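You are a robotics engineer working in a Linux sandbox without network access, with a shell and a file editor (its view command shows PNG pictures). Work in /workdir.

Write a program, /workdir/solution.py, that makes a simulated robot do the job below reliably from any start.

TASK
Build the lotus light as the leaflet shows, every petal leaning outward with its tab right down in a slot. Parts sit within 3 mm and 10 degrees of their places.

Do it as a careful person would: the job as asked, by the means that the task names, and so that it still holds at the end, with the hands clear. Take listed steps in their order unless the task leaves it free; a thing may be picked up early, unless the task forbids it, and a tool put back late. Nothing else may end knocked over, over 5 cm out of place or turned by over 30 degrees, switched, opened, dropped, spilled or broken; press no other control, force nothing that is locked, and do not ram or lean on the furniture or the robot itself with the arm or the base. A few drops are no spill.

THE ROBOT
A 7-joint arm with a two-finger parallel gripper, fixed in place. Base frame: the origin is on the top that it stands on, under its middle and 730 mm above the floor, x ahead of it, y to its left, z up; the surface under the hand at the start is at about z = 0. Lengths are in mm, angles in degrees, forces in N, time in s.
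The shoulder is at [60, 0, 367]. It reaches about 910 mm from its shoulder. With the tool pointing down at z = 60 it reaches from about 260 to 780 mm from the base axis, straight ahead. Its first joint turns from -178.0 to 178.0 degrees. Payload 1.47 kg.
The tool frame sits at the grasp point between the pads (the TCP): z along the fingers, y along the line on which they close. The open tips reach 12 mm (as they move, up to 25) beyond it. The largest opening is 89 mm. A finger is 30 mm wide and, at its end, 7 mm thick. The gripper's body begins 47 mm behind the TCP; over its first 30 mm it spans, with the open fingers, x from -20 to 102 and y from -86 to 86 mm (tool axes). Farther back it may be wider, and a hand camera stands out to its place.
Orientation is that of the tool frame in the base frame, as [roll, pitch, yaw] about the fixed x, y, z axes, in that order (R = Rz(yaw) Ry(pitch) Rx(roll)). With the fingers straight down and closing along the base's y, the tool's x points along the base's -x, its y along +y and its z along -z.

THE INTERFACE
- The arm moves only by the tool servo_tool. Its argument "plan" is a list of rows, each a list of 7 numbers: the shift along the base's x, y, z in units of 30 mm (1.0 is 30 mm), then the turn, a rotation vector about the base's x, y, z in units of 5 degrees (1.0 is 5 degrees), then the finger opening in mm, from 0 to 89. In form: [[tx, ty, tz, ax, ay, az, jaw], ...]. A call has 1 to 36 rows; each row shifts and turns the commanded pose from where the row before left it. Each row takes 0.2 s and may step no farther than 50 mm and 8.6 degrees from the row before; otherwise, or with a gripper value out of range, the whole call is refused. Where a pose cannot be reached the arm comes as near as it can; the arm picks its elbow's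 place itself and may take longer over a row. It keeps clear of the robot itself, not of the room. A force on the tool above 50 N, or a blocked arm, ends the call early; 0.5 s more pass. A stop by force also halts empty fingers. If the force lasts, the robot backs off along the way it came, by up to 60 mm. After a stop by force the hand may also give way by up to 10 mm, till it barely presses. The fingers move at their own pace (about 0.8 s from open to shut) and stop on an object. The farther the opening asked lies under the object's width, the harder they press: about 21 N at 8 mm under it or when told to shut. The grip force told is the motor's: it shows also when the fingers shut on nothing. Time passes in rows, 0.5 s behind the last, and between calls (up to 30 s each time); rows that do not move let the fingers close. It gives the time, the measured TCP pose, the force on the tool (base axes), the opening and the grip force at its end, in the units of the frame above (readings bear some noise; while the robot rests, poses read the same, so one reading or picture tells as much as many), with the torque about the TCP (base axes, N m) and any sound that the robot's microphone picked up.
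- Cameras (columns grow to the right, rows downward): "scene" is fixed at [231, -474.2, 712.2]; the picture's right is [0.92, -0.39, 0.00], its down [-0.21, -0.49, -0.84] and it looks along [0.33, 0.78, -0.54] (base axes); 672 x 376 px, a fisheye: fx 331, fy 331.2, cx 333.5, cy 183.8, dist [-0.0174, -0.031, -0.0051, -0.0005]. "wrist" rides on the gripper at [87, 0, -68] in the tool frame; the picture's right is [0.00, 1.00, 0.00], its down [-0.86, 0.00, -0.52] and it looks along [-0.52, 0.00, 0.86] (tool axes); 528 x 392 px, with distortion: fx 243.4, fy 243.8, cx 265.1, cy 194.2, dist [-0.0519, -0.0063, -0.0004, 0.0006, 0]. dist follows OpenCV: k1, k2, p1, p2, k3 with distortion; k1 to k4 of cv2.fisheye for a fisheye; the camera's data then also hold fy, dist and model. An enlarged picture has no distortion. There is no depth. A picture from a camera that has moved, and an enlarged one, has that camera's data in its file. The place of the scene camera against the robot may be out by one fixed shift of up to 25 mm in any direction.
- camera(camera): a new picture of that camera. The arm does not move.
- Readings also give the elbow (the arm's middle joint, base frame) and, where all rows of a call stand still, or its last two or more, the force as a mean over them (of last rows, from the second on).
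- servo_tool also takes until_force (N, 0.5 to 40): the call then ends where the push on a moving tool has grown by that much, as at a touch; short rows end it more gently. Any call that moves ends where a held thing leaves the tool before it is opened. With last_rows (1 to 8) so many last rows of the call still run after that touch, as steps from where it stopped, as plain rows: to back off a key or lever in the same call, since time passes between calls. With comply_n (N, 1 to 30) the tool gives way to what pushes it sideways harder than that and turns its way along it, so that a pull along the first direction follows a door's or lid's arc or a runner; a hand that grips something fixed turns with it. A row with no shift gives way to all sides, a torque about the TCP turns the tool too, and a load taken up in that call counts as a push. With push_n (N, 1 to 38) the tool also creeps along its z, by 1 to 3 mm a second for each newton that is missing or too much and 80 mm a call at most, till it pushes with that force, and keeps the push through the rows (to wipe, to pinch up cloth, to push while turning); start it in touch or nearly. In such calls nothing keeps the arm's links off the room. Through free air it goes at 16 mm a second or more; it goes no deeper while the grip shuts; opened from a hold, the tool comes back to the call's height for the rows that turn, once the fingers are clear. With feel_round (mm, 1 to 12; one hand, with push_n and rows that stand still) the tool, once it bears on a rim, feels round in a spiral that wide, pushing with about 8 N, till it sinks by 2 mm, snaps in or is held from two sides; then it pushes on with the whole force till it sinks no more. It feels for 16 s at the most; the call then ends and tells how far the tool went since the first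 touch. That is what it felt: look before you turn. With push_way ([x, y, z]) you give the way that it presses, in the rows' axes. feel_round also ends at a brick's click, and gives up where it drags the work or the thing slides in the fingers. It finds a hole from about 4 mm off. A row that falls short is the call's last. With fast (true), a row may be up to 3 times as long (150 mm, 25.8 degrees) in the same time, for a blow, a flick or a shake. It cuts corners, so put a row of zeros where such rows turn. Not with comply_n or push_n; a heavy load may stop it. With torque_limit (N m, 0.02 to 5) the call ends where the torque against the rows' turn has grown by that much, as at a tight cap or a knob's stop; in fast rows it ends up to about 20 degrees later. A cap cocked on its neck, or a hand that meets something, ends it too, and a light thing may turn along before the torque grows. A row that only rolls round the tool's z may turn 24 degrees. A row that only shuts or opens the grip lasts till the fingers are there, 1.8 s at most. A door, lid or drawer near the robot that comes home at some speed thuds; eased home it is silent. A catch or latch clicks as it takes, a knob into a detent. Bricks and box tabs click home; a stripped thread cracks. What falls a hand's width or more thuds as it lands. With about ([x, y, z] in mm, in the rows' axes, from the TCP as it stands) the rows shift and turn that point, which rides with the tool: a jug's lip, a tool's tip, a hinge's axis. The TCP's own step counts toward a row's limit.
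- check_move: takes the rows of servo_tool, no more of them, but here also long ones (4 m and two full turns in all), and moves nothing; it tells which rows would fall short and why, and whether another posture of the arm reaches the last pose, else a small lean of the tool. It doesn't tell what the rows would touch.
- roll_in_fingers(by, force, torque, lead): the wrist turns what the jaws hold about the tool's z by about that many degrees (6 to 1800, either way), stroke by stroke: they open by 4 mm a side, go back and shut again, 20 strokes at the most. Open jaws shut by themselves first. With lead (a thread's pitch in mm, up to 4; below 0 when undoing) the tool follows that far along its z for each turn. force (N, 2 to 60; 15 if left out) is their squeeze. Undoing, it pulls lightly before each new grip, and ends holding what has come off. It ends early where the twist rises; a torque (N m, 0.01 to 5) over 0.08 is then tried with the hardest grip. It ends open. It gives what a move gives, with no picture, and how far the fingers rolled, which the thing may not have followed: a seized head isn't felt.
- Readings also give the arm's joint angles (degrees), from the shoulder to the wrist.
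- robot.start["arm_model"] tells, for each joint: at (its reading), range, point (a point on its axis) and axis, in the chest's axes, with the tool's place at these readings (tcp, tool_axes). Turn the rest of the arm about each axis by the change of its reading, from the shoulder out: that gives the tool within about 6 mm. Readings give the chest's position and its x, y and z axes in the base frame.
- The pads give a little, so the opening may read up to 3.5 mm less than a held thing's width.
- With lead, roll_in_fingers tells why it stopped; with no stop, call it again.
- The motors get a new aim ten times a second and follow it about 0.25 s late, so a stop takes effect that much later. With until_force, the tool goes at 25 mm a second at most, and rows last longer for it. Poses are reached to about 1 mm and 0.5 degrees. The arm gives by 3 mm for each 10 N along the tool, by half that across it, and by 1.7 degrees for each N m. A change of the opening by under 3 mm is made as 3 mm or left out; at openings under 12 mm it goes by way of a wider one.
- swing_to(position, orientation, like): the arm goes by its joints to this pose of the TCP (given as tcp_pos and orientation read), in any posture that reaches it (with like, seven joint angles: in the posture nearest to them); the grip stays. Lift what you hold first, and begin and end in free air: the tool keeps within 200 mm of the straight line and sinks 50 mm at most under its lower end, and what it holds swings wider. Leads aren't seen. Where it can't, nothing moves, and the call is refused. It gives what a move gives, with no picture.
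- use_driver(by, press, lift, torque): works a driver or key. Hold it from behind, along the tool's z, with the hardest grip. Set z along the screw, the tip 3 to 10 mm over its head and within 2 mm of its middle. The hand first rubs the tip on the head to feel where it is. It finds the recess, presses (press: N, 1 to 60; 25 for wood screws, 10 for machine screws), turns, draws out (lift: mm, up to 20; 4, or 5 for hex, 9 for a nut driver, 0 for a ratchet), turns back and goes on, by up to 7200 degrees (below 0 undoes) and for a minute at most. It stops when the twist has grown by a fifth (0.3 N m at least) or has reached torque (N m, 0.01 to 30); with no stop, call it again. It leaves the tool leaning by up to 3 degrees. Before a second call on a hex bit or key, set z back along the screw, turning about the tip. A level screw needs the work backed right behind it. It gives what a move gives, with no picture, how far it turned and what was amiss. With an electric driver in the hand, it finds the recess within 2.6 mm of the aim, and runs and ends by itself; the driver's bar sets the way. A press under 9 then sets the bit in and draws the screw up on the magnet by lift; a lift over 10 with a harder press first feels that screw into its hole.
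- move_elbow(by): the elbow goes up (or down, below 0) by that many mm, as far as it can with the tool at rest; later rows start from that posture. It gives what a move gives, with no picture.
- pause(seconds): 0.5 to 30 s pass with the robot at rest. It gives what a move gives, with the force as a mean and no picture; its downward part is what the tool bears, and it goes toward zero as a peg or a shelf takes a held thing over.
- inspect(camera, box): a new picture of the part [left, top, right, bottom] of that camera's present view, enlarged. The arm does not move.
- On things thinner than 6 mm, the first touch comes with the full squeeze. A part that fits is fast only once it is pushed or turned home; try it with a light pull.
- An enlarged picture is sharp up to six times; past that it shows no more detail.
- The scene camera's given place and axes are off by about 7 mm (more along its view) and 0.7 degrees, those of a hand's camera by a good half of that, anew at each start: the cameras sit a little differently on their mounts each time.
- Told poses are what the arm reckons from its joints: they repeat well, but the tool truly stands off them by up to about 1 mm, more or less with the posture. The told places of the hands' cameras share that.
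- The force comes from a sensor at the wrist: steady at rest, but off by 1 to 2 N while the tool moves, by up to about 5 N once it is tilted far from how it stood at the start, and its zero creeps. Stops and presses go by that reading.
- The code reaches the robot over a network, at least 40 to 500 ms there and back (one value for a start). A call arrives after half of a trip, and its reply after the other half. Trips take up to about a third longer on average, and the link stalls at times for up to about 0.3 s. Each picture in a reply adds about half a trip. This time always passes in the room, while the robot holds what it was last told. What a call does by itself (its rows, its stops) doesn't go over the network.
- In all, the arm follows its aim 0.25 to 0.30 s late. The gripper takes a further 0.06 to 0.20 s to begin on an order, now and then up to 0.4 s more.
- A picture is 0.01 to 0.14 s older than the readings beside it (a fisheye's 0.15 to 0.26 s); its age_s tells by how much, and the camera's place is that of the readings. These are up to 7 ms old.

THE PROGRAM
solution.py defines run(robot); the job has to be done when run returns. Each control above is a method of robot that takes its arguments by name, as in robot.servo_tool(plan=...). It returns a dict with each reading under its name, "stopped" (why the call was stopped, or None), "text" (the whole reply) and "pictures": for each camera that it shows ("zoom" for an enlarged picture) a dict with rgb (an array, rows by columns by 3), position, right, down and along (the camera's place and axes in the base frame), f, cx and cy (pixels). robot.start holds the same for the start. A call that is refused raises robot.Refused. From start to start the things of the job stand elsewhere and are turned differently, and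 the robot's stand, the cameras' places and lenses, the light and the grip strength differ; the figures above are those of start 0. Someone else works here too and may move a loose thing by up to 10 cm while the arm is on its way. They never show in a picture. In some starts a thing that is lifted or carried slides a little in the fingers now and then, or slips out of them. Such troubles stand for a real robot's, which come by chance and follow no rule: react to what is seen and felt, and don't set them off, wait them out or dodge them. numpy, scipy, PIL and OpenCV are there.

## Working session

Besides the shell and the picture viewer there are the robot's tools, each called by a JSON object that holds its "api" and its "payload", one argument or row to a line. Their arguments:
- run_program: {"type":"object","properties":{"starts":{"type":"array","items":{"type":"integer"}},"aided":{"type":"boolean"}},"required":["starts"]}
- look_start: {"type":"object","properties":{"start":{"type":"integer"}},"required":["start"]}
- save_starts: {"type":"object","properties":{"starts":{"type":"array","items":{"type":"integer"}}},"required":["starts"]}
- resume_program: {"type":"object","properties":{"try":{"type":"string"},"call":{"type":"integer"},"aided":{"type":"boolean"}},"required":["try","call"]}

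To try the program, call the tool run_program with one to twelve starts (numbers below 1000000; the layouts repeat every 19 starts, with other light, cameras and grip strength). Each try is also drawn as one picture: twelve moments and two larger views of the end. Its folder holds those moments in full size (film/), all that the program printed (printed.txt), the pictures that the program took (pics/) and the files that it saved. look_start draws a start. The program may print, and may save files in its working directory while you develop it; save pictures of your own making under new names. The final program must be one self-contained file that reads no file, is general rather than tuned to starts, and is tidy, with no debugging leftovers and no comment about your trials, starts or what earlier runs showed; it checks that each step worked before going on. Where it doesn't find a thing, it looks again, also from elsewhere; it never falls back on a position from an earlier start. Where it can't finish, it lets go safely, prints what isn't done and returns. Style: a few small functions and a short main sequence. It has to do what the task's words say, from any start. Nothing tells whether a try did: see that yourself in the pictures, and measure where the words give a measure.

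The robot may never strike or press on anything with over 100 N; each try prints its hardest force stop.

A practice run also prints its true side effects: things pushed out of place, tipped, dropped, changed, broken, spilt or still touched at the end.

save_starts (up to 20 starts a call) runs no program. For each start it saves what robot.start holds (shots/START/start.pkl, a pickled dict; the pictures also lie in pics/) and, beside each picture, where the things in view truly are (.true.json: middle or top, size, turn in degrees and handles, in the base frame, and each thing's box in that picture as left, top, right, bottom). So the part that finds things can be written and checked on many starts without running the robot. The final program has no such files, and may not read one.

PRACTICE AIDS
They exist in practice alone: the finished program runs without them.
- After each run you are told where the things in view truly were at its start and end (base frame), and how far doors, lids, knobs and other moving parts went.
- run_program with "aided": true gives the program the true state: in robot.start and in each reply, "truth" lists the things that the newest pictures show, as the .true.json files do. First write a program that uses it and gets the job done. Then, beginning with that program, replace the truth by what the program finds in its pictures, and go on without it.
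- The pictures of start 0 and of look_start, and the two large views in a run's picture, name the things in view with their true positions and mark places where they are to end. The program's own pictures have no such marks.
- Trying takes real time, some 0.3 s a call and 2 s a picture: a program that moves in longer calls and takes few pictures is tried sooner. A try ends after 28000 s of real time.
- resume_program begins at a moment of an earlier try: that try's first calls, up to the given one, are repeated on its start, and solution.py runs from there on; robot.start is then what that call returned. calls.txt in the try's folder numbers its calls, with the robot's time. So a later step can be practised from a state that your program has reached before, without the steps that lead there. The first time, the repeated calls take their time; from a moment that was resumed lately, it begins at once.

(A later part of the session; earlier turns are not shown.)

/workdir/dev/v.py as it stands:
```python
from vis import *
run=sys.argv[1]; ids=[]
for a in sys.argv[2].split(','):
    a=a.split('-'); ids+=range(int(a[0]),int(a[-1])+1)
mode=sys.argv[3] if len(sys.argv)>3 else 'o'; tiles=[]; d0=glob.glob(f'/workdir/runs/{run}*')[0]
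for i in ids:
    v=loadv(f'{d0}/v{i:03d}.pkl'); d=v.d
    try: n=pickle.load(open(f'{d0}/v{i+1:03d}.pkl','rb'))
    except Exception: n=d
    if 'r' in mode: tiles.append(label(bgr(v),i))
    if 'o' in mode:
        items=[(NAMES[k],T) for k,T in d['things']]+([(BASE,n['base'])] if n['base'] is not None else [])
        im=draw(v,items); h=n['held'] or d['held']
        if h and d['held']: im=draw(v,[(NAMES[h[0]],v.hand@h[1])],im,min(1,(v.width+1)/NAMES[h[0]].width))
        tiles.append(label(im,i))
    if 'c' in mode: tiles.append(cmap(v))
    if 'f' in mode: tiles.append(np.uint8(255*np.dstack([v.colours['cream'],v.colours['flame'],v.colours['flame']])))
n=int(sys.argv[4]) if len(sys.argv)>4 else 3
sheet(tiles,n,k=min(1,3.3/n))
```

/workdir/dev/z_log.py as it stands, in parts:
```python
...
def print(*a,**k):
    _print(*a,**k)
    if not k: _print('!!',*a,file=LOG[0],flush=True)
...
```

{"api": "run_program", "payload": {
  "starts": [86,87,75,76,77,78,79,80,81,82]
}}

```text
start 86: the program ran to its end; ended at 958 s after 595 calls; force stops 0; side effects: none; picture: runs/048_start86/film.png
truly, at the start (base frame, mm): electric tea light middle [424.0, -468.0, 25.0], turned 98.0 degrees; pink lotus petal middle [209.0, 21.0, 22.0], turned 122.0 degrees; pink lotus petal middle [314.0, -3.0, 40.0], turned -90.0 degrees; pink lotus petal middle [404.0, -3.0, 40.0], turned -90.0 degrees; pink lotus petal middle [269.0, -113.0, 40.0], turned -90.0 degrees; pink lotus petal middle [359.0, -113.0, 40.0], turned -90.0 degrees; white lotus petal middle [224.0, -690.0, 45.0], turned -90.0 degrees; white lotus petal middle [314.0, -690.0, 45.0], turned -90.0 degrees; white lotus petal middle [404.0, -690.0, 45.0], turned -90.0 degrees; white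 lotus petal middle [269.0, -590.0, 45.0], turned -90.0 degrees; white lotus petal middle [359.0, -590.0, 45.0], turned -90.0 degrees; lotus base middle [289.0, -350.0, 16.0], turned -90.0 degrees; lotus project board middle [324.0, -350.0, 11.0], turned -90.0 degrees
truly, at the end (base frame, mm): electric tea light middle [290.0, -349.0, 37.0], turned 112.0 degrees; pink lotus petal middle [265.0, -278.0, 44.0], turned 110.0 degrees; pink lotus petal middle [268.0, -422.0, 44.0], turned -106.0 degrees; pink lotus petal middle [214.0, -351.0, 44.0], turned -178.0 degrees; pink lotus petal middle [352.0, -392.0, 44.0], turned -34.0 degrees; pink lotus petal middle [350.0, -303.0, 44.0], turned 38.0 degrees; white lotus petal middle [304.0, -390.0, 49.0], turned -70.0 degrees; white lotus petal middle [257.0, -375.0, 50.0], turned -143.0 degrees; white lotus petal middle [255.0, -326.0, 50.0], turned 146.0 degrees; white lotus petal middle [332.0, -348.0, 49.0], turned 1.0 degrees; white lotus petal middle [302.0, -308.0, 49.0], turned 73.0 degrees; lotus base middle [290.0, -349.0, 16.0], turned -88.0 degrees; lotus project board middle [324.0, -350.0, 11.0], turned -90.0 degrees
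Looking again: the pink petal is no longer where it was.
Looking again: the pink petal is no longer where it was.
Looking again: the fingers met something on the way to the pink petal.
The lotus light is built.

start 87: the program ran to its end; ended at 759 s after 549 calls; force stops 0; side effects: none; picture: runs/048_start87/film.png
truly, at the start (base frame, mm): electric tea light middle [447.0, -187.0, 25.0], turned 169.0 degrees; pink lotus petal middle [224.0, 197.0, 40.0], turned -90.0 degrees; pink lotus petal middle [314.0, 197.0, 40.0], turned -90.0 degrees; pink lotus petal middle [483.0, 211.0, 8.0], turned 77.0 degrees; pink lotus petal middle [269.0, 87.0, 40.0], turned -90.0 degrees; pink lotus petal middle [359.0, 87.0, 40.0], turned -90.0 degrees; white lotus petal middle [224.0, -490.0, 45.0], turned -90.0 degrees; white lotus petal middle [314.0, -490.0, 45.0], turned -90.0 degrees; white lotus petal middle [459.0, -443.0, 10.0], turned 88.0 degrees; white lotus petal middle [269.0, -390.0, 45.0], turned -90.0 degrees; white lotus petal middle [359.0, -390.0, 45.0], turned -90.0 degrees; lotus leaflet middle [596.0, -134.0, 133.0], turned -90.0 degrees; lotus project board middle [324.0, -150.0, 11.0], turned -90.0 degrees; lotus base middle [289.0, -150.0, 16.0], turned -90.0 degrees
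truly, at the end (base frame, mm): electric tea light middle [289.0, -150.0, 37.0], turned 166.0 degrees; pink lotus petal middle [351.0, -195.0, 44.0], turned -36.0 degrees; pink lotus petal middle [266.0, -223.0, 44.0], turned -108.0 degrees; pink lotus petal middle [213.0, -150.0, 44.0], turned -180.0 degrees; pink lotus petal middle [351.0, -106.0, 44.0], turned 36.0 degrees; pink lotus petal middle [266.0, -78.0, 44.0], turned 108.0 degrees; white lotus petal middle [332.0, -150.0, 49.0], turned 0.0 degrees; white lotus petal middle [302.0, -109.0, 49.0], turned 72.0 degrees; white lotus petal middle [255.0, -126.0, 50.0], turned 144.0 degrees; white lotus petal middle [302.0, -191.0, 49.0], turned -72.0 degrees; white lotus petal middle [255.0, -176.0, 49.0], turned -144.0 degrees; lotus base middle [289.0, -150.0, 16.0], turned -90.0 degrees; lotus project board middle [324.0, -150.0, 11.0], turned -90.0 degrees; lotus leaflet middle [596.0, -134.0, 133.0], turned -90.0 degrees
The lotus light is built.

start 75: the program ran to its end; ended at 1212 s after 807 calls; force stops 0; side effects: none; picture: runs/048_start75/film.png
truly, at the start (base frame, mm): electric tea light middle [418.0, 66.0, 25.0], turned -165.0 degrees; pink lotus petal middle [141.0, 468.0, 4.0], turned -110.0 degrees; pink lotus petal middle [315.0, 459.0, 10.0], turned -4.0 degrees; pink lotus petal middle [404.0, 497.0, 40.0], turned -90.0 degrees; pink lotus petal middle [269.0, 387.0, 40.0], turned -90.0 degrees; pink lotus petal middle [359.0, 387.0, 40.0], turned -90.0 degrees; white lotus petal middle [224.0, -190.0, 45.0], turned -90.0 degrees; white lotus petal middle [314.0, -190.0, 45.0], turned -90.0 degrees; white lotus petal middle [504.0, -162.0, 6.0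], turned 18.0 degrees; white lotus petal middle [269.0, -90.0, 45.0], turned -90.0 degrees; white lotus petal middle [359.0, -90.0, 45.0], turned -90.0 degrees; lotus leaflet middle [598.0, 169.0, 133.0], turned -89.0 degrees; lotus project board middle [324.0, 150.0, 11.0], turned -90.0 degrees; lotus base middle [289.0, 150.0, 16.0], turned -90.0 degrees
truly, at the end (base frame, mm): electric tea light middle [289.0, 149.0, 37.0], turned -152.0 degrees; pink lotus petal middle [266.0, 221.0, 44.0], turned 108.0 degrees; pink lotus petal middle [265.0, 77.0, 44.0], turned -108.0 degrees; pink lotus petal middle [350.0, 104.0, 44.0], turned -36.0 degrees; pink lotus petal middle [351.0, 193.0, 44.0], turned 36.0 degrees; pink lotus petal middle [213.0, 149.0, 44.0], turned 180.0 degrees; white lotus petal middle [332.0, 148.0, 49.0], turned 0.0 degrees; white lotus petal middle [254.0, 123.0, 49.0], turned -144.0 degrees; white lotus petal middle [254.0, 174.0, 49.0], turned 144.0 degrees; white lotus petal middle [303.0, 189.0, 49.0], turned 72.0 degrees; white lotus petal middle [302.0, 108.0, 49.0], turned -72.0 degrees; lotus base middle [289.0, 149.0, 16.0], turned -90.0 degrees; lotus project board middle [324.0, 150.0, 11.0], turned -90.0 degrees
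Looking again: the pink petal has left the fingers.
Looking again: the white petal has left the fingers.
Looking again: the fingers met something on the way to the white petal.
Looking again: the white petal had to be pushed into the open.
Looking again: the white petal has left the fingers.
The lotus light is built.

start 76: the program ran to its end; ended at 834 s after 631 calls; force stops 0; side effects: none; picture: runs/048_start76/film.png
truly, at the start (base frame, mm): electric tea light middle [407.0, -196.0, 25.0], turned -118.0 degrees; pink lotus petal middle [224.0, 297.0, 40.0], turned -90.0 degrees; pink lotus petal middle [314.0, 297.0, 40.0], turned -90.0 degrees; pink lotus petal middle [404.0, 297.0, 40.0], turned -90.0 degrees; pink lotus petal middle [269.0, 187.0, 40.0], turned -90.0 degrees; pink lotus petal middle [359.0, 187.0, 40.0], turned -90.0 degrees; white lotus petal middle [224.0, -390.0, 45.0], turned -90.0 degrees; white lotus petal middle [314.0, -390.0, 45.0], turned -90.0 degrees; white lotus petal middle [505.0, -340.0, 6.0], turned 44.0 degrees; white lotus petal middle [269.0, -290.0, 45.0], turned -90.0 degrees; white lotus petal middle [359.0, -290.0, 45.0], turned -90.0 degrees; lotus leaflet middle [589.0, -50.0, 133.0], turned -90.0 degrees
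truly, at the end (base frame, mm): electric tea light middle [292.0, -51.0, 37.0], turned -113.0 degrees; pink lotus petal middle [353.0, -95.0, 44.0], turned -36.0 degrees; pink lotus petal middle [269.0, -123.0, 44.0], turned -108.0 degrees; pink lotus petal middle [216.0, -51.0, 44.0], turned -180.0 degrees; pink lotus petal middle [353.0, -6.0, 44.0], turned 36.0 degrees; pink lotus petal middle [268.0, 21.0, 44.0], turned 108.0 degrees; white lotus petal middle [257.0, -26.0, 49.0], turned 144.0 degrees; white lotus petal middle [305.0, -92.0, 49.0], turned -72.0 degrees; white lotus petal middle [257.0, -76.0, 49.0], turned -144.0 degrees; white lotus petal middle [335.0, -51.0, 49.0], turned 0.0 degrees; white lotus petal middle [305.0, -10.0, 49.0], turned 72.0 degrees; lotus base middle [292.0, -51.0, 16.0], turned -90.0 degrees; lotus project board middle [324.0, -50.0, 11.0], turned -90.0 degrees; lotus leaflet middle [589.0, -50.0, 133.0], turned -90.0 degrees
Looking again: the pink petal has slid in the fingers.
Looking again: the white petal is no longer where it was.
The lotus light is built.

start 77: the program ran to its end; ended at 863 s after 636 calls; force stops 0; side effects: none; picture: runs/048_start77/film.png
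truly, at the start (base frame, mm): electric tea light middle [618.0, -61.0, 25.0], turned -45.0 degrees; pink lotus petal middle [160.0, 156.0, 40.0], turned -45.0 degrees; pink lotus petal middle [204.0, 212.0, 22.0], turned -170.0 degrees; pink lotus petal middle [288.0, 284.0, 40.0], turned -45.0 degrees; pink lotus petal middle [270.0, 110.0, 40.0], turned -45.0 degrees; pink lotus petal middle [334.0, 174.0, 40.0], turned -45.0 degrees; white lotus petal middle [545.0, -378.0, 4.0], turned -108.0 degrees; white lotus petal middle [710.0, -266.0, 45.0], turned -45.0 degrees; white lotus petal middle [819.0, -144.0, 9.0], turned 35.0 degrees; white lotus petal middle [607.0, -227.0, 45.0], turned -45.0 degrees; white lotus petal middle [671.0, -163.0, 45.0], turned -45.0 degrees
truly, at the end (base frame, mm): electric tea light middle [454.0, -43.0, 37.0], turned -30.0 degrees; pink lotus petal middle [399.0, -96.0, 44.0], turned -136.0 degrees; pink lotus petal middle [387.0, -7.0, 44.0], turned 152.0 degrees; pink lotus petal middle [529.0, -33.0, 44.0], turned 8.0 degrees; pink lotus petal middle [487.0, -111.0, 44.0], turned -64.0 degrees; pink lotus petal middle [468.0, 32.0, 44.0], turned 80.0 degrees; white lotus petal middle [412.0, -49.0, 49.0], turned -172.0 degrees; white lotus petal middle [446.0, -85.0, 49.0], turned -100.0 degrees; white lotus petal middle [435.0, -4.0, 49.0], turned 116.0 degrees; white lotus petal middle [491.0, -63.0, 49.0], turned -28.0 degrees; white lotus petal middle [485.0, -13.0, 49.0], turned 44.0 degrees; lotus base middle [454.0, -43.0, 16.0], turned -46.0 degrees; lotus project board middle [478.0, -20.0, 11.0], turned -45.0 degrees; lotus leaflet middle [664.0, 169.0, 133.0], turned -45.0 degrees
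Looking again: the pink petal has left the fingers.
The lotus light is built.

start 78: the program ran to its end; ended at 748 s after 578 calls; force stops 0; side effects: none; picture: runs/048_start78/film.png
truly, at the start (base frame, mm): electric tea light middle [393.0, -205.0, 25.0], turned -139.0 degrees; pink lotus petal middle [224.0, 297.0, 40.0], turned -90.0 degrees; pink lotus petal middle [323.0, 292.0, 21.0], turned 52.0 degrees; pink lotus petal middle [404.0, 297.0, 40.0], turned -90.0 degrees; pink lotus petal middle [269.0, 187.0, 40.0], turned -90.0 degrees; pink lotus petal middle [359.0, 187.0, 40.0], turned -90.0 degrees; white lotus petal middle [224.0, -390.0, 45.0], turned -90.0 degrees; white lotus petal middle [314.0, -390.0, 45.0], turned -90.0 degrees; white lotus petal middle [504.0, -332.0, 6.0], turned 57.0 degrees; white lotus petal middle [269.0, -290.0, 45.0], turned -90.0 degrees; white lotus petal middle [359.0, -290.0, 45.0], turned -90.0 degrees; lotus leaflet middle [595.0, -59.0, 133.0], turned -89.0 degrees; lotus project board middle [324.0, -50.0, 11.0], turned -90.0 degrees; lotus base middle [289.0, -50.0, 16.0], turned -90.0 degrees
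truly, at the end (base frame, mm): electric tea light middle [288.0, -50.0, 37.0], turned -137.0 degrees; pink lotus petal middle [349.0, -95.0, 44.0], turned -36.0 degrees; pink lotus petal middle [212.0, -50.0, 44.0], turned -180.0 degrees; pink lotus petal middle [265.0, 22.0, 44.0], turned 108.0 degrees; pink lotus petal middle [349.0, -6.0, 44.0], turned 36.0 degrees; pink lotus petal middle [264.0, -122.0, 44.0], turned -108.0 degrees; white lotus petal middle [331.0, -50.0, 49.0], turned 0.0 degrees; white lotus petal middle [301.0, -9.0, 49.0], turned 72.0 degrees; white lotus petal middle [254.0, -26.0, 50.0], turned 144.0 degrees; white lotus petal middle [301.0, -91.0, 49.0], turned -72.0 degrees; white lotus petal middle [253.0, -75.0, 49.0], turned -144.0 degrees; lotus base middle [288.0, -50.0, 16.0], turned -90.0 degrees; lotus project board middle [324.0, -50.0, 11.0], turned -90.0 degrees; lotus leaflet middle [595.0, -59.0, 133.0], turned -89.0 degrees
Looking again: the tea light could not be brought over its seat.
Looking again: the white petal is no longer where it was.
The lotus light is built.

start 79: the program ran to its end; ended at 958 s after 571 calls; force stops 0; side effects: none; picture: runs/048_start79/film.png
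truly, at the start (base frame, mm): electric tea light middle [648.0, -94.0, 25.0], turned 42.0 degrees; pink lotus petal middle [160.0, 156.0, 40.0], turned -45.0 degrees; pink lotus petal middle [229.0, 190.0, 10.0], turned -156.0 degrees; pink lotus petal middle [304.0, 318.0, 13.0], turned 94.0 degrees; pink lotus petal middle [270.0, 110.0, 40.0], turned -45.0 degrees; pink lotus petal middle [334.0, 174.0, 40.0], turned -45.0 degrees; white lotus petal middle [646.0, -329.0, 45.0], turned -45.0 degrees; white lotus petal middle [710.0, -266.0, 45.0], turned -45.0 degrees; white lotus petal middle [774.0, -202.0, 45.0], turned -45.0 degrees; white lotus petal middle [607.0, -227.0, 45.0], turned -45.0 degrees; white lotus petal middle [671.0, -163.0, 45.0], turned -45.0 degrees; lotus base middle [452.0, -43.0, 16.0], turned -45.0 degrees; lotus project board middle [477.0, -18.0, 11.0], turned -45.0 degrees; lotus leaflet middle [668.0, 172.0, 133.0], turned -46.0 degrees
truly, at the end (base frame, mm): electric tea light middle [451.0, -44.0, 37.0], turned 48.0 degrees; pink lotus petal middle [384.0, -9.0, 44.0], turned 153.0 degrees; pink lotus petal middle [464.0, 31.0, 44.0], turned 81.0 degrees; pink lotus petal middle [398.0, -98.0, 44.0], turned -135.0 degrees; pink lotus petal middle [527.0, -32.0, 44.0], turned 9.0 degrees; pink lotus petal middle [487.0, -111.0, 44.0], turned -63.0 degrees; white lotus petal middle [482.0, -14.0, 50.0], turned 45.0 degrees; white lotus petal middle [433.0, -6.0, 49.0], turned 117.0 degrees; white lotus petal middle [410.0, -51.0, 49.0], turned -171.0 degrees; white lotus petal middle [489.0, -62.0, 50.0], turned -27.0 degrees; white lotus petal middle [445.0, -86.0, 49.0], turned -99.0 degrees; lotus base middle [452.0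, -44.0, 16.0], turned -45.0 degrees; lotus project board middle [477.0, -19.0, 11.0], turned -45.0 degrees
The lotus light is built.

start 80: the program ran to its end; ended at 828 s after 546 calls; force stops 0; side effects: none; picture: runs/048_start80/film.png
truly, at the start (base frame, mm): electric tea light middle [378.0, 204.0, 25.0], turned -89.0 degrees; pink lotus petal middle [-52.0, 368.0, 40.0], turned -45.0 degrees; pink lotus petal middle [12.0, 432.0, 40.0], turned -45.0 degrees; pink lotus petal middle [109.0, 508.0, 10.0], turned 20.0 degrees; pink lotus petal middle [54.0, 317.0, 16.0], turned 71.0 degrees; pink lotus petal middle [121.0, 386.0, 40.0], turned -45.0 degrees; white lotus petal middle [371.0, -132.0, 9.0], turned 178.0 degrees; white lotus petal middle [498.0, -54.0, 45.0], turned -45.0 degrees; white lotus petal middle [561.0, 10.0, 45.0], turned -45.0 degrees; white lotus petal middle [342.0, -51.0, 10.0], turned -137.0 degrees; white lotus petal middle [459.0, 49.0, 45.0], turned -45.0 degrees; lotus leaflet middle [508.0, 331.0, 133.0], turned -45.0 degrees; lotus base middle [240.0, 169.0, 16.0], turned -45.0 degrees; lotus project board middle [264.0, 194.0, 11.0], turned -45.0 degrees
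truly, at the end (base frame, mm): electric tea light middle [240.0, 168.0, 37.0], turned -105.0 degrees; pink lotus petal middle [315.0, 180.0, 44.0], turned 9.0 degrees; pink lotus petal middle [251.0, 243.0, 44.0], turned 81.0 degrees; pink lotus petal middle [172.0, 202.0, 44.0], turned 153.0 degrees; pink lotus petal middle [187.0, 114.0, 44.0], turned -135.0 degrees; pink lotus petal middle [274.0, 101.0, 44.0], turned -63.0 degrees; white lotus petal middle [197.0, 161.0, 49.0], turned -171.0 degrees; white lotus petal middle [278.0, 149.0, 49.0], turned -27.0 degrees; white lotus petal middle [220.0, 206.0, 49.0], turned 117.0 degrees; white lotus petal middle [233.0, 125.0, 49.0], turned -99.0 degrees; white lotus petal middle [270.0, 198.0, 49.0], turned 45.0 degrees; lotus base middle [240.0, 168.0, 16.0], turned -45.0 degrees; lotus project board middle [264.0, 194.0, 11.0], turned -45.0 degrees; lotus leaflet middle [508.0, 331.0, 133.0], turned -45.0 degrees
The lotus light is built.

start 81: the program ran to its end; ended at 922 s after 528 calls; force stops 0; side effects: none; picture: runs/048_start81/film.png
truly, at the start (base frame, mm): electric tea light middle [426.0, -413.0, 25.0], turned 12.0 degrees; pink lotus petal middle [224.0, -3.0, 40.0], turned -90.0 degrees; pink lotus petal middle [326.0, -19.0, 17.0], turned 62.0 degrees; pink lotus petal middle [404.0, -3.0, 40.0], turned -90.0 degrees; pink lotus petal middle [269.0, -113.0, 40.0], turned -90.0 degrees; pink lotus petal middle [359.0, -113.0, 40.0], turned -90.0 degrees; white lotus petal middle [224.0, -690.0, 45.0], turned -90.0 degrees; white lotus petal middle [314.0, -690.0, 45.0], turned -90.0 degrees; white lotus petal middle [475.0, -659.0, 8.0], turned 155.0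 degrees; white lotus petal middle [269.0, -590.0, 45.0], turned -90.0 degrees; white lotus petal middle [359.0, -590.0, 45.0], turned -90.0 degrees; lotus base middle [289.0, -350.0, 16.0], turned -90.0 degrees; lotus project board middle [324.0, -350.0, 11.0], turned -90.0 degrees
truly, at the end (base frame, mm): electric tea light middle [287.0, -352.0, 37.0], turned 26.0 degrees; pink lotus petal middle [348.0, -397.0, 44.0], turned -36.0 degrees; pink lotus petal middle [262.0, -280.0, 44.0], turned 108.0 degrees; pink lotus petal middle [210.0, -352.0, 44.0], turned -180.0 degrees; pink lotus petal middle [263.0, -424.0, 44.0], turned -108.0 degrees; pink lotus petal middle [348.0, -307.0, 44.0], turned 36.0 degrees; white lotus petal middle [300.0, -393.0, 49.0], turned -72.0 degrees; white lotus petal middle [251.0, -377.0, 49.0], turned -144.0 degrees; white lotus petal middle [252.0, -327.0, 49.0], turned 144.0 degrees; white lotus petal middle [329.0, -352.0, 49.0], turned 0.0 degrees; white lotus petal middle [300.0, -311.0, 49.0], turned 72.0 degrees; lotus base middle [286.0, -352.0, 16.0], turned -90.0 degrees; lotus project board middle [324.0, -350.0, 11.0], turned -90.0 degrees
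The lotus light is built.

start 82: the program ran to its end; ended at 8769 s after 6063 calls; force stops 0; side effects: none; picture: runs/048_start82/film.png
truly, at the start (base frame, mm): electric tea light middle [450.0, -116.0, 25.0], turned -98.0 degrees; pink lotus petal middle [180.0, 312.0, 10.0], turned 147.0 degrees; pink lotus petal middle [314.0, 297.0, 40.0], turned -90.0 degrees; pink lotus petal middle [404.0, 297.0, 40.0], turned -90.0 degrees; pink lotus petal middle [269.0, 187.0, 40.0], turned -90.0 degrees; pink lotus petal middle [359.0, 187.0, 40.0], turned -90.0 degrees; white lotus petal middle [224.0, -390.0, 45.0], turned -90.0 degrees; white lotus petal middle [314.0, -390.0, 45.0], turned -90.0 degrees; white lotus petal middle [404.0, -390.0, 45.0], turned -90.0 degrees; white lotus petal middle [269.0, -290.0, 45.0], turned -90.0 degrees; white lotus petal middle [359.0, -290.0, 45.0], turned -90.0 degrees; lotus leaflet middle [596.0, -53.0, 133.0], turned -91.0 degrees; lotus project board middle [324.0, -50.0, 11.0], turned -90.0 degrees; lotus base middle [289.0, -50.0, 16.0], turned -90.0 degrees
truly, at the end (base frame, mm): electric tea light middle [289.0, -49.0, 37.0], turned -99.0 degrees; pink lotus petal middle [180.0, 312.0, 10.0], turned 147.0 degrees; pink lotus petal middle [314.0, 297.0, 40.0], turned -90.0 degrees; pink lotus petal middle [404.0, 297.0, 40.0], turned -90.0 degrees; pink lotus petal middle [269.0, 187.0, 40.0], turned -90.0 degrees; pink lotus petal middle [359.0, 187.0, 40.0], turned -90.0 degrees; white lotus petal middle [224.0, -390.0, 45.0], turned -90.0 degrees; white lotus petal middle [404.0, -390.0, 45.0], turned -90.0 degrees; lotus base middle [289.0, -50.0, 16.0], turned -90.0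 degrees; lotus project board middle [324.0, -50.0, 11.0], turned -90.0 degrees; lotus leaflet middle [596.0, -53.0, 133.0], turned -91.0 degrees
Looking again: no pink petal was found.
Looking again: no pink petal was found.
Looking again: no pink petal was found.
Looking again: no pink petal was found.
Looking again: no pink petal was found.
Looking again: no pink petal was found.
Looking again: no pink petal was found.
Looking again: no pink petal was found.
Looking again: no pink petal was found.
Looking again: no pink petal was found.
Looking again: no pink petal was found.
Looking again: no pink petal was found.
Looking again: no pink petal was found.
Looking again: no pink petal was found.
Looking again: no pink petal was found.
Looking again: no pink petal was found.
Looking again: no pink petal was found.
Looking again: no pink petal was found.
Looking again: no pink petal was found.
Looking again: no pink petal was found.
Looking again: no pink petal was found.
Not in place: pink petal, pink petal, pink petal, pink petal, pink petal, white petal, white petal, white petal, white petal, white petal.
```

```bash
cd /workdir; grep -n "^base\|^calib" runs/048_start82/log.txt | cut -c1-300; grep -n "^survey\|^detect\|^photo" runs/048_start82/log.txt | sed -n 18,50p | cut -c1-200; grep -c LEAN runs/048_*/log.txt; for d in runs/048_*; do echo "$(basename $d) $(grep '^base' $d/log.txt | sed 's/mount.*grey/grey/; s/  */ /g')"; done; cd dev; python v.py 048_start82 1-3,21-23 rc 4
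```

```text
10:calibration 6 0.21
11:base [288.89 -49.57  26.1 ]<[72.3  0.   0. ] board [324.36 -49.19   0.  ]<[ 0.3  0.  -0. ] leaflet [175.17   3.26   0.  ]<[-1.2 -0.   0. ] mount [ -1.33 -36.11 -89.61]<[-0.3  0.4  0.3] grey [0.02 0.04]
20:detect white petal [ 504.62 -261.93    9.  ] [ 526.64 -244.4    58.47]<[  30.5   52.3 -178. ] [0.00 0.24 0.00 0.27 0.28 0.29 0.29 0.29 0.28] 0.12 -3.91
21:detect white petal [ 455.62 -121.93   39.  ] [ 475.82 -104.59   26.94]<[ 165.8  -40.4 -142.6] [0.00 0.30 0.31 0.32 0.32 0.32 0.00 0.00 0.32] 0.28 2.89
22:detect white petal [ 448.62 -100.93   69.  ] [448.16 -89.1   39.09]<[-117.1  -36.5 -155.2] [0.24 0.25 0.29 0.32 0.34 0.33 0.31 0.35 0.33] 0.23 -0.92
23:detect white petal [ 448.62 -114.93    9.  ] [ 475.41 -107.23   29.63]<[ 171.4  -41.9 -153.8] [0.00 0.31 0.00 0.33 0.33 0.33 0.31 0.00 0.33] 0.30 3.27
24:detect white petal [ 518.62 -268.93   24.  ] [ 546.72 -292.18   24.39]<[ 72.   20.1 -99.4] [0.33 0.00 0.46 0.39 0.45 0.00 0.39 0.45 0.00] 0.14 3.35
25:detect white petal [ 511.62 -247.93   39.  ] [ 524.74 -255.82   57.39]<[-144.1   -2.7  169.3] [0.28 0.34 0.00 0.34 0.34 0.33 0.33 0.34 0.33] 0.13 1.56
26:detect tea light [ 441.62 -107.93   24.  ] [ 450.13 -116.14    7.48]<[ 7.7  0.  -2.9] [0.72 0.72 0.71 0.00 0.47 0.42 0.70 0.43 0.00 0.45 0.63 0.57 0.44 0.00 0.47 0.42 0.70 0.43 0.00 0.45 0.63 0.57 
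27:survey [ 384.62 -108.93   25.  ] [[white petal [  35.14 -230.01   24.11]<[-90.4   3.5   0.6]] [white petal [ -54.64 -230.11   24.45]<[-92.5   1.2  -0.7]] [tea light [125.74 -67.9    7.48]<[ 7.3  0.
30:photo 13 88.00 [ 450.7 -118.9  190.1]<[-82.2  -2.9 180. ]
32:photo 14 90.00 [ 450.4 -120.8   85.8]<[-82.5  -0.9 179.8]
36:photo 15 104.10 [ 449.9 -121.3   71.7]<[-82.4   0.2 179.9]
41:photo 16 109.00 [289.  -55.1  72. ]<[-83.4  -0.2 179.4]
43:photo 17 109.00 [289.  -55.1  72. ]<[-83.4  -0.2 179.4]
46:photo 18 112.80 [289.5 -55.4  72.5]<[-84.5   0.3 179.7]
51:photo 19 114.60 [289.1 -55.   63.5]<[-84.5   0.3 179.7]
56:photo 20 116.90 [289.7 -55.3  56.5]<[-84.5   0.3 179.7]
62:photo 21 119.00 [289.2 -55.2  53.4]<[-84.2   0.2 179.7]
67:photo 22 123.20 [289.3 -55.2  93.1]<[-84.2   0.2 179.8]
runs/048_start75/log.txt:0
runs/048_start76/log.txt:0
runs/048_start77/log.txt:0
runs/048_start78/log.txt:0
runs/048_start79/log.txt:0
runs/048_start80/log.txt:0
runs/048_start81/log.txt:0
runs/048_start82/log.txt:0
runs/048_start86/log.txt:0
runs/048_start87/log.txt:0
048_start75 base [288.9 149.74 26.13]<[0.1 0. 0. ] board [323.67 149.73 0. ]<[ 0.1 -0. -0. ] leaflet [178.46 17.78 0. ]<[ 0.6 -0. 0. ] grey [0.04 0.04]
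048_start76 base [289.21 -50.31 25.99]<[72.1 0. 0. ] board [324.17 -49.43 -0. ]<[ 0. 0. -0.] leaflet [168.65 3.98 0. ]<[ 0.1 -0. 0. ] grey [0.06 0.05]
048_start77 base [451.9 -43.46 26.02]<[45.1 0. 0. ] board [477.2 -18.51 0. ]<[45. -0. -0.] leaflet [169.01 4.79 -0. ]<[0.2 0. 0. ] grey [0.06 0.04]
048_start78 base [288.27 -49.89 26.03]<[70.9 0. 0. ] board [323.51 -46.27 -0. ]<[-1.1 0. 0. ] leaflet [169.12 -10.68 0. ]<[-0.4 -0. -0. ] grey [0.04 0.05]
048_start79 base [451.97 -43.36 26. ]<[-26.7 0. 0. ] board [477.08 -17.08 -0. ]<[45.2 -0. -0. ] leaflet [175.14 5.86 0. ]<[-0.7 0. 0. ] grey [-0.12 0.12]
048_start80 base [239.76 168.75 26.01]<[45.7 0. 0. ] board [263.29 189.96 -0. ]<[45.6 0. -0. ] leaflet [172.7 -66.17 -0. ]<[-0. -0. 0.] grey [0.03 0.07]
048_start81 base [ 288.74 -349.88 26. ]<[72.1 0. 0. ] board [ 324.72 -346.62 0. ]<[0.2 0. 0. ] leaflet [174.13 2.26 0. ]<[-0.5 -0. -0. ] grey [0.05 0.04]
048_start82 base [288.89 -49.57 26.1 ]<[72.3 0. 0. ] board [324.36 -49.19 0. ]<[ 0.3 0. -0. ] leaflet [175.17 3.26 0. ]<[-1.2 -0. 0. ] grey [0.02 0.04]
048_start86 base [ 289.56 -350.19 26.18]<[70.8 0. 0. ] board [ 318.33 -347.61 0. ]<[-1. 0. -0.] leaflet [182.01 37.31 0. ]<[ 0.1 -0. -0. ] grey [0.06 0.05]
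048_start87 base [ 288.92 -149.26 25.94]<[0.1 0. 0. ] board [ 324.6 -147.85 0. ]<[ 0.1 0. -0. ] leaflet [176.32 15.03 0. ]<[-0.2 -0. 0. ] grey [0.05 0.06]Traceback (most recent call last):
  File "/workdir/dev/v.py", line 7, in <module>
    v=loadv(f'{d0}/v{i:03d}.pkl'); d=v.d
  File "/workdir/dev/vis.py", line 25, in loadv
    d=pickle.load(open(f,'rb')); v=View.__new__(View); v.rgb=d['rgb'].astype(np.float32); v.hand=d['hand']; v.width=d['width']; v.told=d['told']; v.f=d['f']; v.middle=d['middle']; v.size=np.array(v.rgb.shape[1::-1])
                  ~~~~^^^^^^^^
FileNotFoundError: [Errno 2] No such file or directory: '/workdir/runs/048_start82/v023.pkl'
```

View /tmp/m1.png

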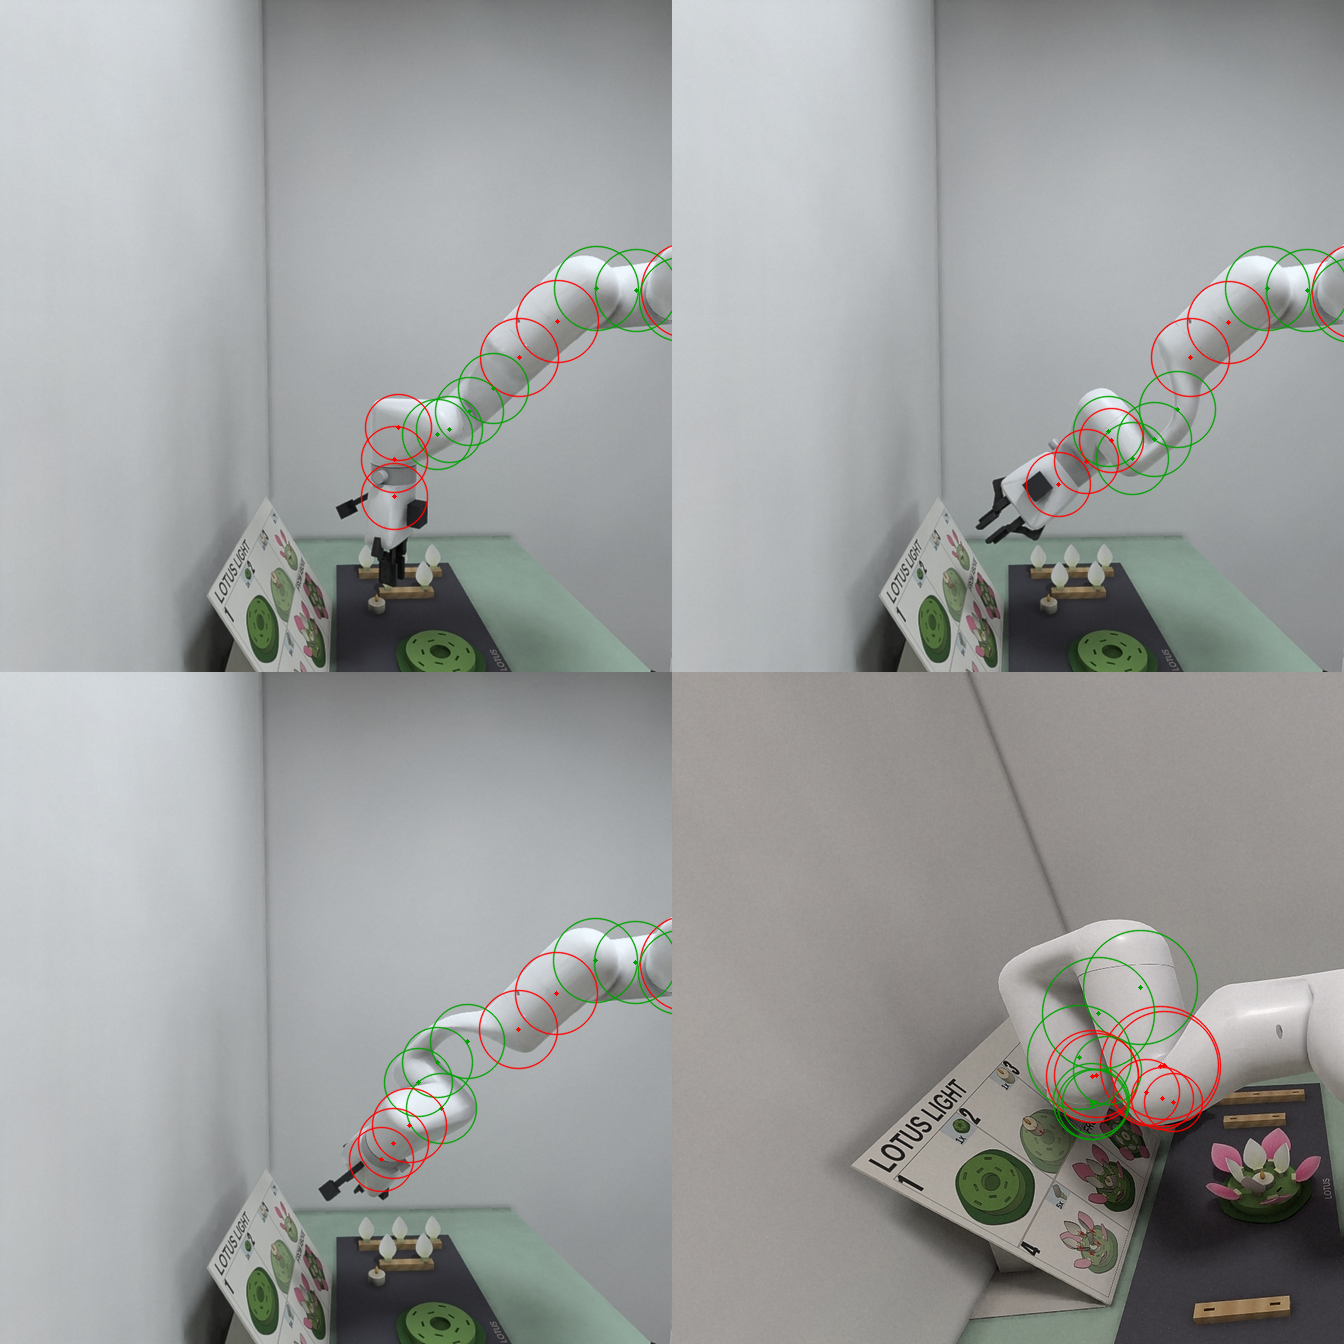

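```bash
cd /workdir; sed -n 60,100p runs/048_start82/log.txt | cut -c1-260; wc -l runs/048_start82/log.txt; sed -n 72,100p runs/048_start82/calls.txt | tr '\n' ';'; awk '{print $4}' runs/048_start82/calls.txt | sort | uniq -c
```

```text
  move 119.00 short by [-0.16  0.18  2.2 ] stopped in row 2: the force on the tool changed by as much as was aske []
  grip 28.00 37.60 27.70
photo 21 119.00 [289.2 -55.2  53.4]<[-84.2   0.2 179.7]
  held [ 0.17  0.68 -0.44]<[-1.6 -0.2  0.2] 0.68 37.60 27.70
  base [ 0.21  0.13 -0.03]<[ 0. -0.  0.] 0.76
  foot [ 0.04  0.68 -7.7 ]<[-1.9 -0.2  0.2] [0.20 -0.20 1.00]
  home [-0.16  0.68  0.3 ]<[-1.9 -0.2  0.2] [0.20 -0.20 1.00] 37.60 27.70
photo 22 123.20 [289.3 -55.2  93.1]<[-84.2   0.2 179.8]
  base [-0.21 -0.12 -0.27]<[-0. -0. -0.] 0.90
  sits tea light [-0.13  0.1   0.43]<[ 0.3 -0.1  0.3] 0.90
  move 124.70 short by [ -0.16   0.1  -96.9 ]  [out of reach, approached as far as the arm can: row 1 (row 1: the arm would meet the robot's body; short by 32.0 mm and 0.0 degrees)]
  move 127.00 short by [  0.5   -0.54 -75.2 ]  [out of reach, approached as far as the arm can: row 1 (row 1: the arm would meet the robot's body; short by 17.0 mm and 0.0 degrees)]
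  move 128.40 short by [  0.2   -0.22 -75.3 ]  [out of reach, approached as far as the arm can: row 1 (row 1: the arm would meet the robot's body; short by 30.0 mm and 0.0 degrees)]
  move 129.80 short by [  0.12  -0.13 -75.3 ]  [out of reach, approached as far as the arm can: row 1 (row 1: the arm would meet the robot's body; short by 30.0 mm and 0.0 degrees)]
  move 131.20 short by [  0.07  -0.08 -75.3 ]  [out of reach, approached as far as the arm can: row 1 (row 1: the arm would meet the robot's body; short by 30.0 mm and 0.0 degrees)]
  move 132.60 short by [  0.04  -0.05 -75.3 ]  [out of reach, approached as far as the arm can: row 1 (row 1: the arm would meet the robot's body; short by 30.0 mm and 0.0 degrees)]
  move 134.00 short by [  0.03  -0.03 -75.3 ]  [out of reach, approached as far as the arm can: row 1 (row 1: the arm would meet the robot's body; short by 30.0 mm and 0.0 degrees)]
  move 135.60 short by [  0.02  -0.02 -75.3 ]  [out of reach, approached as far as the arm can: row 1 (row 1: the arm would meet the robot's body; short by 30.0 mm and 0.0 degrees)]
  move 137.00 short by [  0.01  -0.01 -75.3 ]  [out of reach, approached as far as the arm can: row 1 (row 1: the arm would meet the robot's body; short by 30.0 mm and 0.0 degrees)]
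  move 138.50 short by [  0.01  -0.01 -75.3 ]  [out of reach, approached as far as the arm can: row 1 (row 1: the arm would meet the robot's body; short by 30.0 mm and 0.0 degrees)]
  move 139.90 short by [  0.   -0.  -75.3]  [out of reach, approached as far as the arm can: row 1 (row 1: the arm would meet the robot's body; short by 30.0 mm and 0.0 degrees)]
  move 141.40 short by [  0.   -0.  -75.3]  [out of reach, approached as far as the arm can: row 1 (row 1: the arm would meet the robot's body; short by 30.0 mm and 0.0 degrees)]
  move 142.80 short by [  0.   -0.  -75.3]  [out of reach, approached as far as the arm can: row 1 (row 1: the arm would meet the robot's body; short by 30.0 mm and 0.0 degrees)]
  move 144.20 short by [  0.   -0.  -75.3]  [out of reach, approached as far as the arm can: row 1 (row 1: the arm would meet the robot's body; short by 30.0 mm and 0.0 degrees)]
  move 145.60 short by [  0.   -0.  -75.3]  [out of reach, approached as far as the arm can: row 1 (row 1: the arm would meet the robot's body; short by 30.0 mm and 0.0 degrees)]
  move 147.00 short by [  0.   -0.  -75.3]  [out of reach, approached as far as the arm can: row 1 (row 1: the arm would meet the robot's body; short by 30.0 mm and 0.0 degrees)]
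  move 148.40 short by [  0.   -0.  -75.3]  [out of reach, approached as far as the arm can: row 1 (row 1: the arm would meet the robot's body; short by 30.0 mm and 0.0 degrees)]
  move 149.80 short by [  0.   -0.  -75.3]  [out of reach, approached as far as the arm can: row 1 (row 1: the arm would meet the robot's body; short by 30.0 mm and 0.0 degrees)]
  move 151.30 short by [  0.   -0.  -75.3]  [out of reach, approached as far as the arm can: row 1 (row 1: the arm would meet the robot's body; short by 30.0 mm and 0.0 degrees)]
  move 152.70 short by [  0.   -0.  -75.3]  [out of reach, approached as far as the arm can: row 1 (row 1: the arm would meet the robot's body; short by 30.0 mm and 0.0 degrees)]
  move 154.10 short by [  0.   -0.  -75.3]  [out of reach, approached as far as the arm can: row 1 (row 1: the arm would meet the robot's body; short by 30.0 mm and 0.0 degrees)]
  move 155.50 short by [  0.   -0.  -75.3]  [out of reach, approached as far as the arm can: row 1 (row 1: the arm would meet the robot's body; short by 30.0 mm and 0.0 degrees)]
  move 156.90 short by [  0.   -0.  -75.3]  [out of reach, approached as far as the arm can: row 1 (row 1: the arm would meet the robot's body; short by 30.0 mm and 0.0 degrees)]
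  move 158.30 short by [  0.   -0.  -75.3]  [out of reach, approached as far as the arm can: row 1 (row 1: the arm would meet the robot's body; short by 30.0 mm and 0.0 degrees)]
  move 159.80 short by [  0.   -0.  -75.3]  [out of reach, approached as far as the arm can: row 1 (row 1: the arm would meet the robot's body; short by 30.0 mm and 0.0 degrees)]
  move 161.10 short by [  0.   -0.  -75.3]  [out of reach, approached as far as the arm can: row 1 (row 1: the arm would meet the robot's body; short by 30.0 mm and 0.0 degrees)]
  move 162.60 short by [  0.   -0.  -75.3]  [out of reach, approached as far as the arm can: row 1 (row 1: the arm would meet the robot's body; short by 30.0 mm and 0.0 degrees)]
  move 164.00 short by [  0.   -0.  -75.3]  [out of reach, approached as far as the arm can: row 1 (row 1: the arm would meet the robot's body; short by 30.0 mm and 0.0 degrees)]
  move 165.40 short by [  0.   -0.  -75.3]  [out of reach, approached as far as the arm can: row 1 (row 1: the arm would meet the robot's body; short by 30.0 mm and 0.0 degrees)]
  move 166.90 short by [  0.   -0.  -75.3]  [out of reach, approached as far as the arm can: row 1 (row 1: the arm would meet the robot's body; short by 30.0 mm and 0.0 degrees)]
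  move 168.30 short by [  0.   -0.  -75.3]  [out of reach, approached as far as the arm can: row 1 (row 1: the arm would meet the robot's body; short by 30.0 mm and 0.0 degrees)]
6080 runs/048_start82/log.txt
72 120.7 s servo_tool;73 123.2 s servo_tool;74 123.5 s inspect;75 124.7 s servo_tool;76 127.0 s servo_tool;77 128.4 s servo_tool;78 129.8 s servo_tool;79 131.2 s servo_tool;80 132.6 s servo_tool;81 134.0 s servo_tool;82 135.6 s servo_tool;83 137.0 s servo_tool;84 138.5 s servo_tool;85 139.9 s servo_tool;86 141.4 s servo_tool;87 142.8 s servo_tool;88 144.2 s servo_tool;89 145.6 s servo_tool;90 147.0 s servo_tool;91 148.4 s servo_tool;92 149.8 s servo_tool;93 151.3 s servo_tool;94 152.7 s servo_tool;95 154.1 s servo_tool;96 155.5 s servo_tool;97 156.9 s servo_tool;98 158.3 s servo_tool;99 159.8 s servo_tool;100 161.1 s servo_tool;      2 check_move
     22 inspect
      5 pause
   6004 servo_tool
     30 swing_to
```

```bash
cd /workdir; grep -n "reach\|leg\|PICK\|place" runs/048_start82/log.txt | head -6 | cut -c1-200; grep -l "robot's body" runs/*/log.txt; grep -h "robot's body\|meet" runs/0[34]*/log.txt | grep -v "75.3" | cut -c1-220 | head -20; cat > solution.py <<'EOF'
import numpy as np, cv2
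def run(robot):
    print(robot.start['text'][:1200])
    r=robot.camera(camera='scene'); p=r['pictures']['scene']
    cv2.imwrite('my_scene.png',p['rgb'][...,::-1])
    for d in ([0,0,1],[0.5,0,1],[1,0,1],[0,1,1],[0,-1,1],[1,0,0]):
        print(d, robot.check_move(plan=[d+[0,0,0,42]]*3)['text'][:400])
EOF
```

```text
28:PICK tea light [125.74 -67.9    7.48]<[ 7.3  0.  -2.9] hold 0 [-5.    0.   18.06]<[90. -0.  0.] lean 2.95 10.89
29:  reach 1 True [-95.   4.  78. 141. -12.  37.  75.]
38:  reach 3 True [-66.  31.  43. 138. -48.  28. 100.]
39:place tea light [-4.97 -0.17 34.6 ]<[ -95.7    0.4 -180. ] True True
70:  move 124.70 short by [ -0.16   0.1  -96.9 ]  [out of reach, approached as far as the arm can: row 1 (row 1: the arm would meet the robot's body; short by 32.0 mm and 0.0 degrees)]
71:  move 127.00 short by [  0.5   -0.54 -75.2 ]  [out of reach, approached as far as the arm can: row 1 (row 1: the arm would meet the robot's body; short by 17.0 mm and 0.0 degrees)]
runs/022_start9/log.txt
runs/027_start15/log.txt
runs/027_start9/log.txt
runs/029_start4/log.txt
runs/033_start16/log.txt
runs/038_start20/log.txt
runs/038_start25/log.txt
runs/038_start26/log.txt
runs/041_start54/log.txt
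runs/042_start0/log.txt
runs/048_start78/log.txt
runs/048_start80/log.txt
runs/048_start82/log.txt
  move 1280.90 short by [0.04 0.05 8.16] stopped in row 2: the arm was blocked (arm near the robot's body); the []
  move 330.20 short by [ -0.08  -0.12 -24.68]  [out of reach, approached as far as the arm can: row 2 (row 2: the arm would meet the robot's body; short by 25.0 mm and 0.0 degrees)]
  move 942.10 short by [-0.16  0.75  7.  ]  [out of reach, approached as far as the arm can: row 3 (row 3: the arm would meet the robot's body; short by 3.0 mm and 0.0 degrees)]
  move 100.30 short by [ 0.01 -0.22 18.62] stopped in row 10: the arm was blocked (arm near the robot's body); th []
  move 457.00 short by [ 0.48 -0.84  6.65] stopped in row 2: the arm was blocked (arm near the robot's body); the []
  move 462.20 short by [ 0.12 -0.64  6.49] stopped in row 4: the arm was blocked (arm near the robot's body); the []
  move 533.90 short by [-0.13 -0.03  4.53] stopped in row 2: the arm was blocked (arm near the robot's body); the []
  move 136.20 short by [ -0.2   -0.03 -95.2 ]  [out of reach, approached as far as the arm can: row 1 (row 1: the arm would meet the robot's body; short by 31.0 mm and 0.0 degrees)]
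  move 137.60 short by [ -0.02  -0.02 -95.3 ]  [out of reach, approached as far as the arm can: row 1 (row 1: the arm would meet the robot's body; short by 38.0 mm and 0.0 degrees)]
  move 139.00 short by [ -0.01  -0.01 -95.3 ]  [out of reach, approached as far as the arm can: row 1 (row 1: the arm would meet the robot's body; short by 38.0 mm and 0.0 degrees)]
  move 140.30 short by [ -0.01  -0.01 -95.3 ]  [out of reach, approached as far as the arm can: row 1 (row 1: the arm would meet the robot's body; short by 38.0 mm and 0.0 degrees)]
  move 141.70 short by [ -0.   -0.  -95.3]  [out of reach, approached as far as the arm can: row 1 (row 1: the arm would meet the robot's body; short by 38.0 mm and 0.0 degrees)]
  move 143.00 short by [ -0.   -0.  -95.3]  [out of reach, approached as far as the arm can: row 1 (row 1: the arm would meet the robot's body; short by 38.0 mm and 0.0 degrees)]
  move 144.40 short by [ -0.   -0.  -95.3]  [out of reach, approached as far as the arm can: row 1 (row 1: the arm would meet the robot's body; short by 38.0 mm and 0.0 degrees)]
  move 145.80 short by [ -0.   -0.  -95.3]  [out of reach, approached as far as the arm can: row 1 (row 1: the arm would meet the robot's body; short by 38.0 mm and 0.0 degrees)]
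  move 147.10 short by [ -0.   -0.  -95.3]  [out of reach, approached as far as the arm can: row 1 (row 1: the arm would meet the robot's body; short by 38.0 mm and 0.0 degrees)]
  move 148.50 short by [ -0.   -0.  -95.3]  [out of reach, approached as far as the arm can: row 1 (row 1: the arm would meet the robot's body; short by 38.0 mm and 0.0 degrees)]
  move 149.90 short by [ -0.   -0.  -95.3]  [out of reach, approached as far as the arm can: row 1 (row 1: the arm would meet the robot's body; short by 38.0 mm and 0.0 degrees)]
  move 151.30 short by [ -0.   -0.  -95.3]  [out of reach, approached as far as the arm can: row 1 (row 1: the arm would meet the robot's body; short by 38.0 mm and 0.0 degrees)]
  move 152.60 short by [ -0.   -0.  -95.3]  [out of reach, approached as far as the arm can: row 1 (row 1: the arm would meet the robot's body; short by 38.0 mm and 0.0 degrees)]
```

{"api": "resume_program", "payload": {
  "try": "048_start82",
  "call": 74
}}

```text
start 82: the program ran to its end; ended at 126 s after 7 calls; force stops 0; side effects: none; picture: runs/049_start82/film.png
truly, at the start (base frame, mm): electric tea light middle [450.0, -116.0, 25.0], turned -98.0 degrees; pink lotus petal middle [180.0, 312.0, 10.0], turned 147.0 degrees; pink lotus petal middle [314.0, 297.0, 40.0], turned -90.0 degrees; pink lotus petal middle [404.0, 297.0, 40.0], turned -90.0 degrees; pink lotus petal middle [269.0, 187.0, 40.0], turned -90.0 degrees; pink lotus petal middle [359.0, 187.0, 40.0], turned -90.0 degrees; white lotus petal middle [224.0, -390.0, 45.0], turned -90.0 degrees; white lotus petal middle [314.0, -390.0, 45.0], turned -90.0 degrees; white lotus petal middle [404.0, -390.0, 45.0], turned -90.0 degrees; white lotus petal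 middle [269.0, -290.0, 45.0], turned -90.0 degrees; white lotus petal middle [359.0, -290.0, 45.0], turned -90.0 degrees; lotus leaflet middle [596.0, -53.0, 133.0], turned -91.0 degrees; lotus project board middle [324.0, -50.0, 11.0], turned -90.0 degrees; lotus base middle [289.0, -50.0, 16.0], turned -90.0 degrees
truly, at the end (base frame, mm): electric tea light middle [289.0, -49.0, 37.0], turned -99.0 degrees; pink lotus petal middle [180.0, 312.0, 10.0], turned 147.0 degrees; pink lotus petal middle [314.0, 297.0, 40.0], turned -90.0 degrees; pink lotus petal middle [404.0, 297.0, 40.0], turned -90.0 degrees; pink lotus petal middle [269.0, 187.0, 40.0], turned -90.0 degrees; pink lotus petal middle [359.0, 187.0, 40.0], turned -90.0 degrees; white lotus petal middle [224.0, -390.0, 45.0], turned -90.0 degrees; white lotus petal middle [404.0, -390.0, 45.0], turned -90.0 degrees; lotus base middle [289.0, -50.0, 16.0], turned -90.0 degrees; lotus project board middle [324.0, -50.0, 11.0], turned -90.0 degrees; lotus leaflet middle [596.0, -53.0, 133.0], turned -91.0 degrees
2.15 times; it has an f, cx and cy of its own
[0, 0, 1] would fall short: row 1, 2, 3 (row 1: the arm would meet the robot's body; short by 7.0 mm and 0.0 degrees; another posture of the arm reaches the last pose)
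[0.5, 0, 1] every row is in reach
[1, 0, 1] every row is in reach
[0, 1, 1] would fall short: row 1, 2, 3 (row 1: the arm would meet the robot's body; short by 42.0 mm and 0.0 degrees; another posture of the arm reaches the last pose)
[0, -1, 1] every row is in reach
[1, 0, 0] every row is in reach
```

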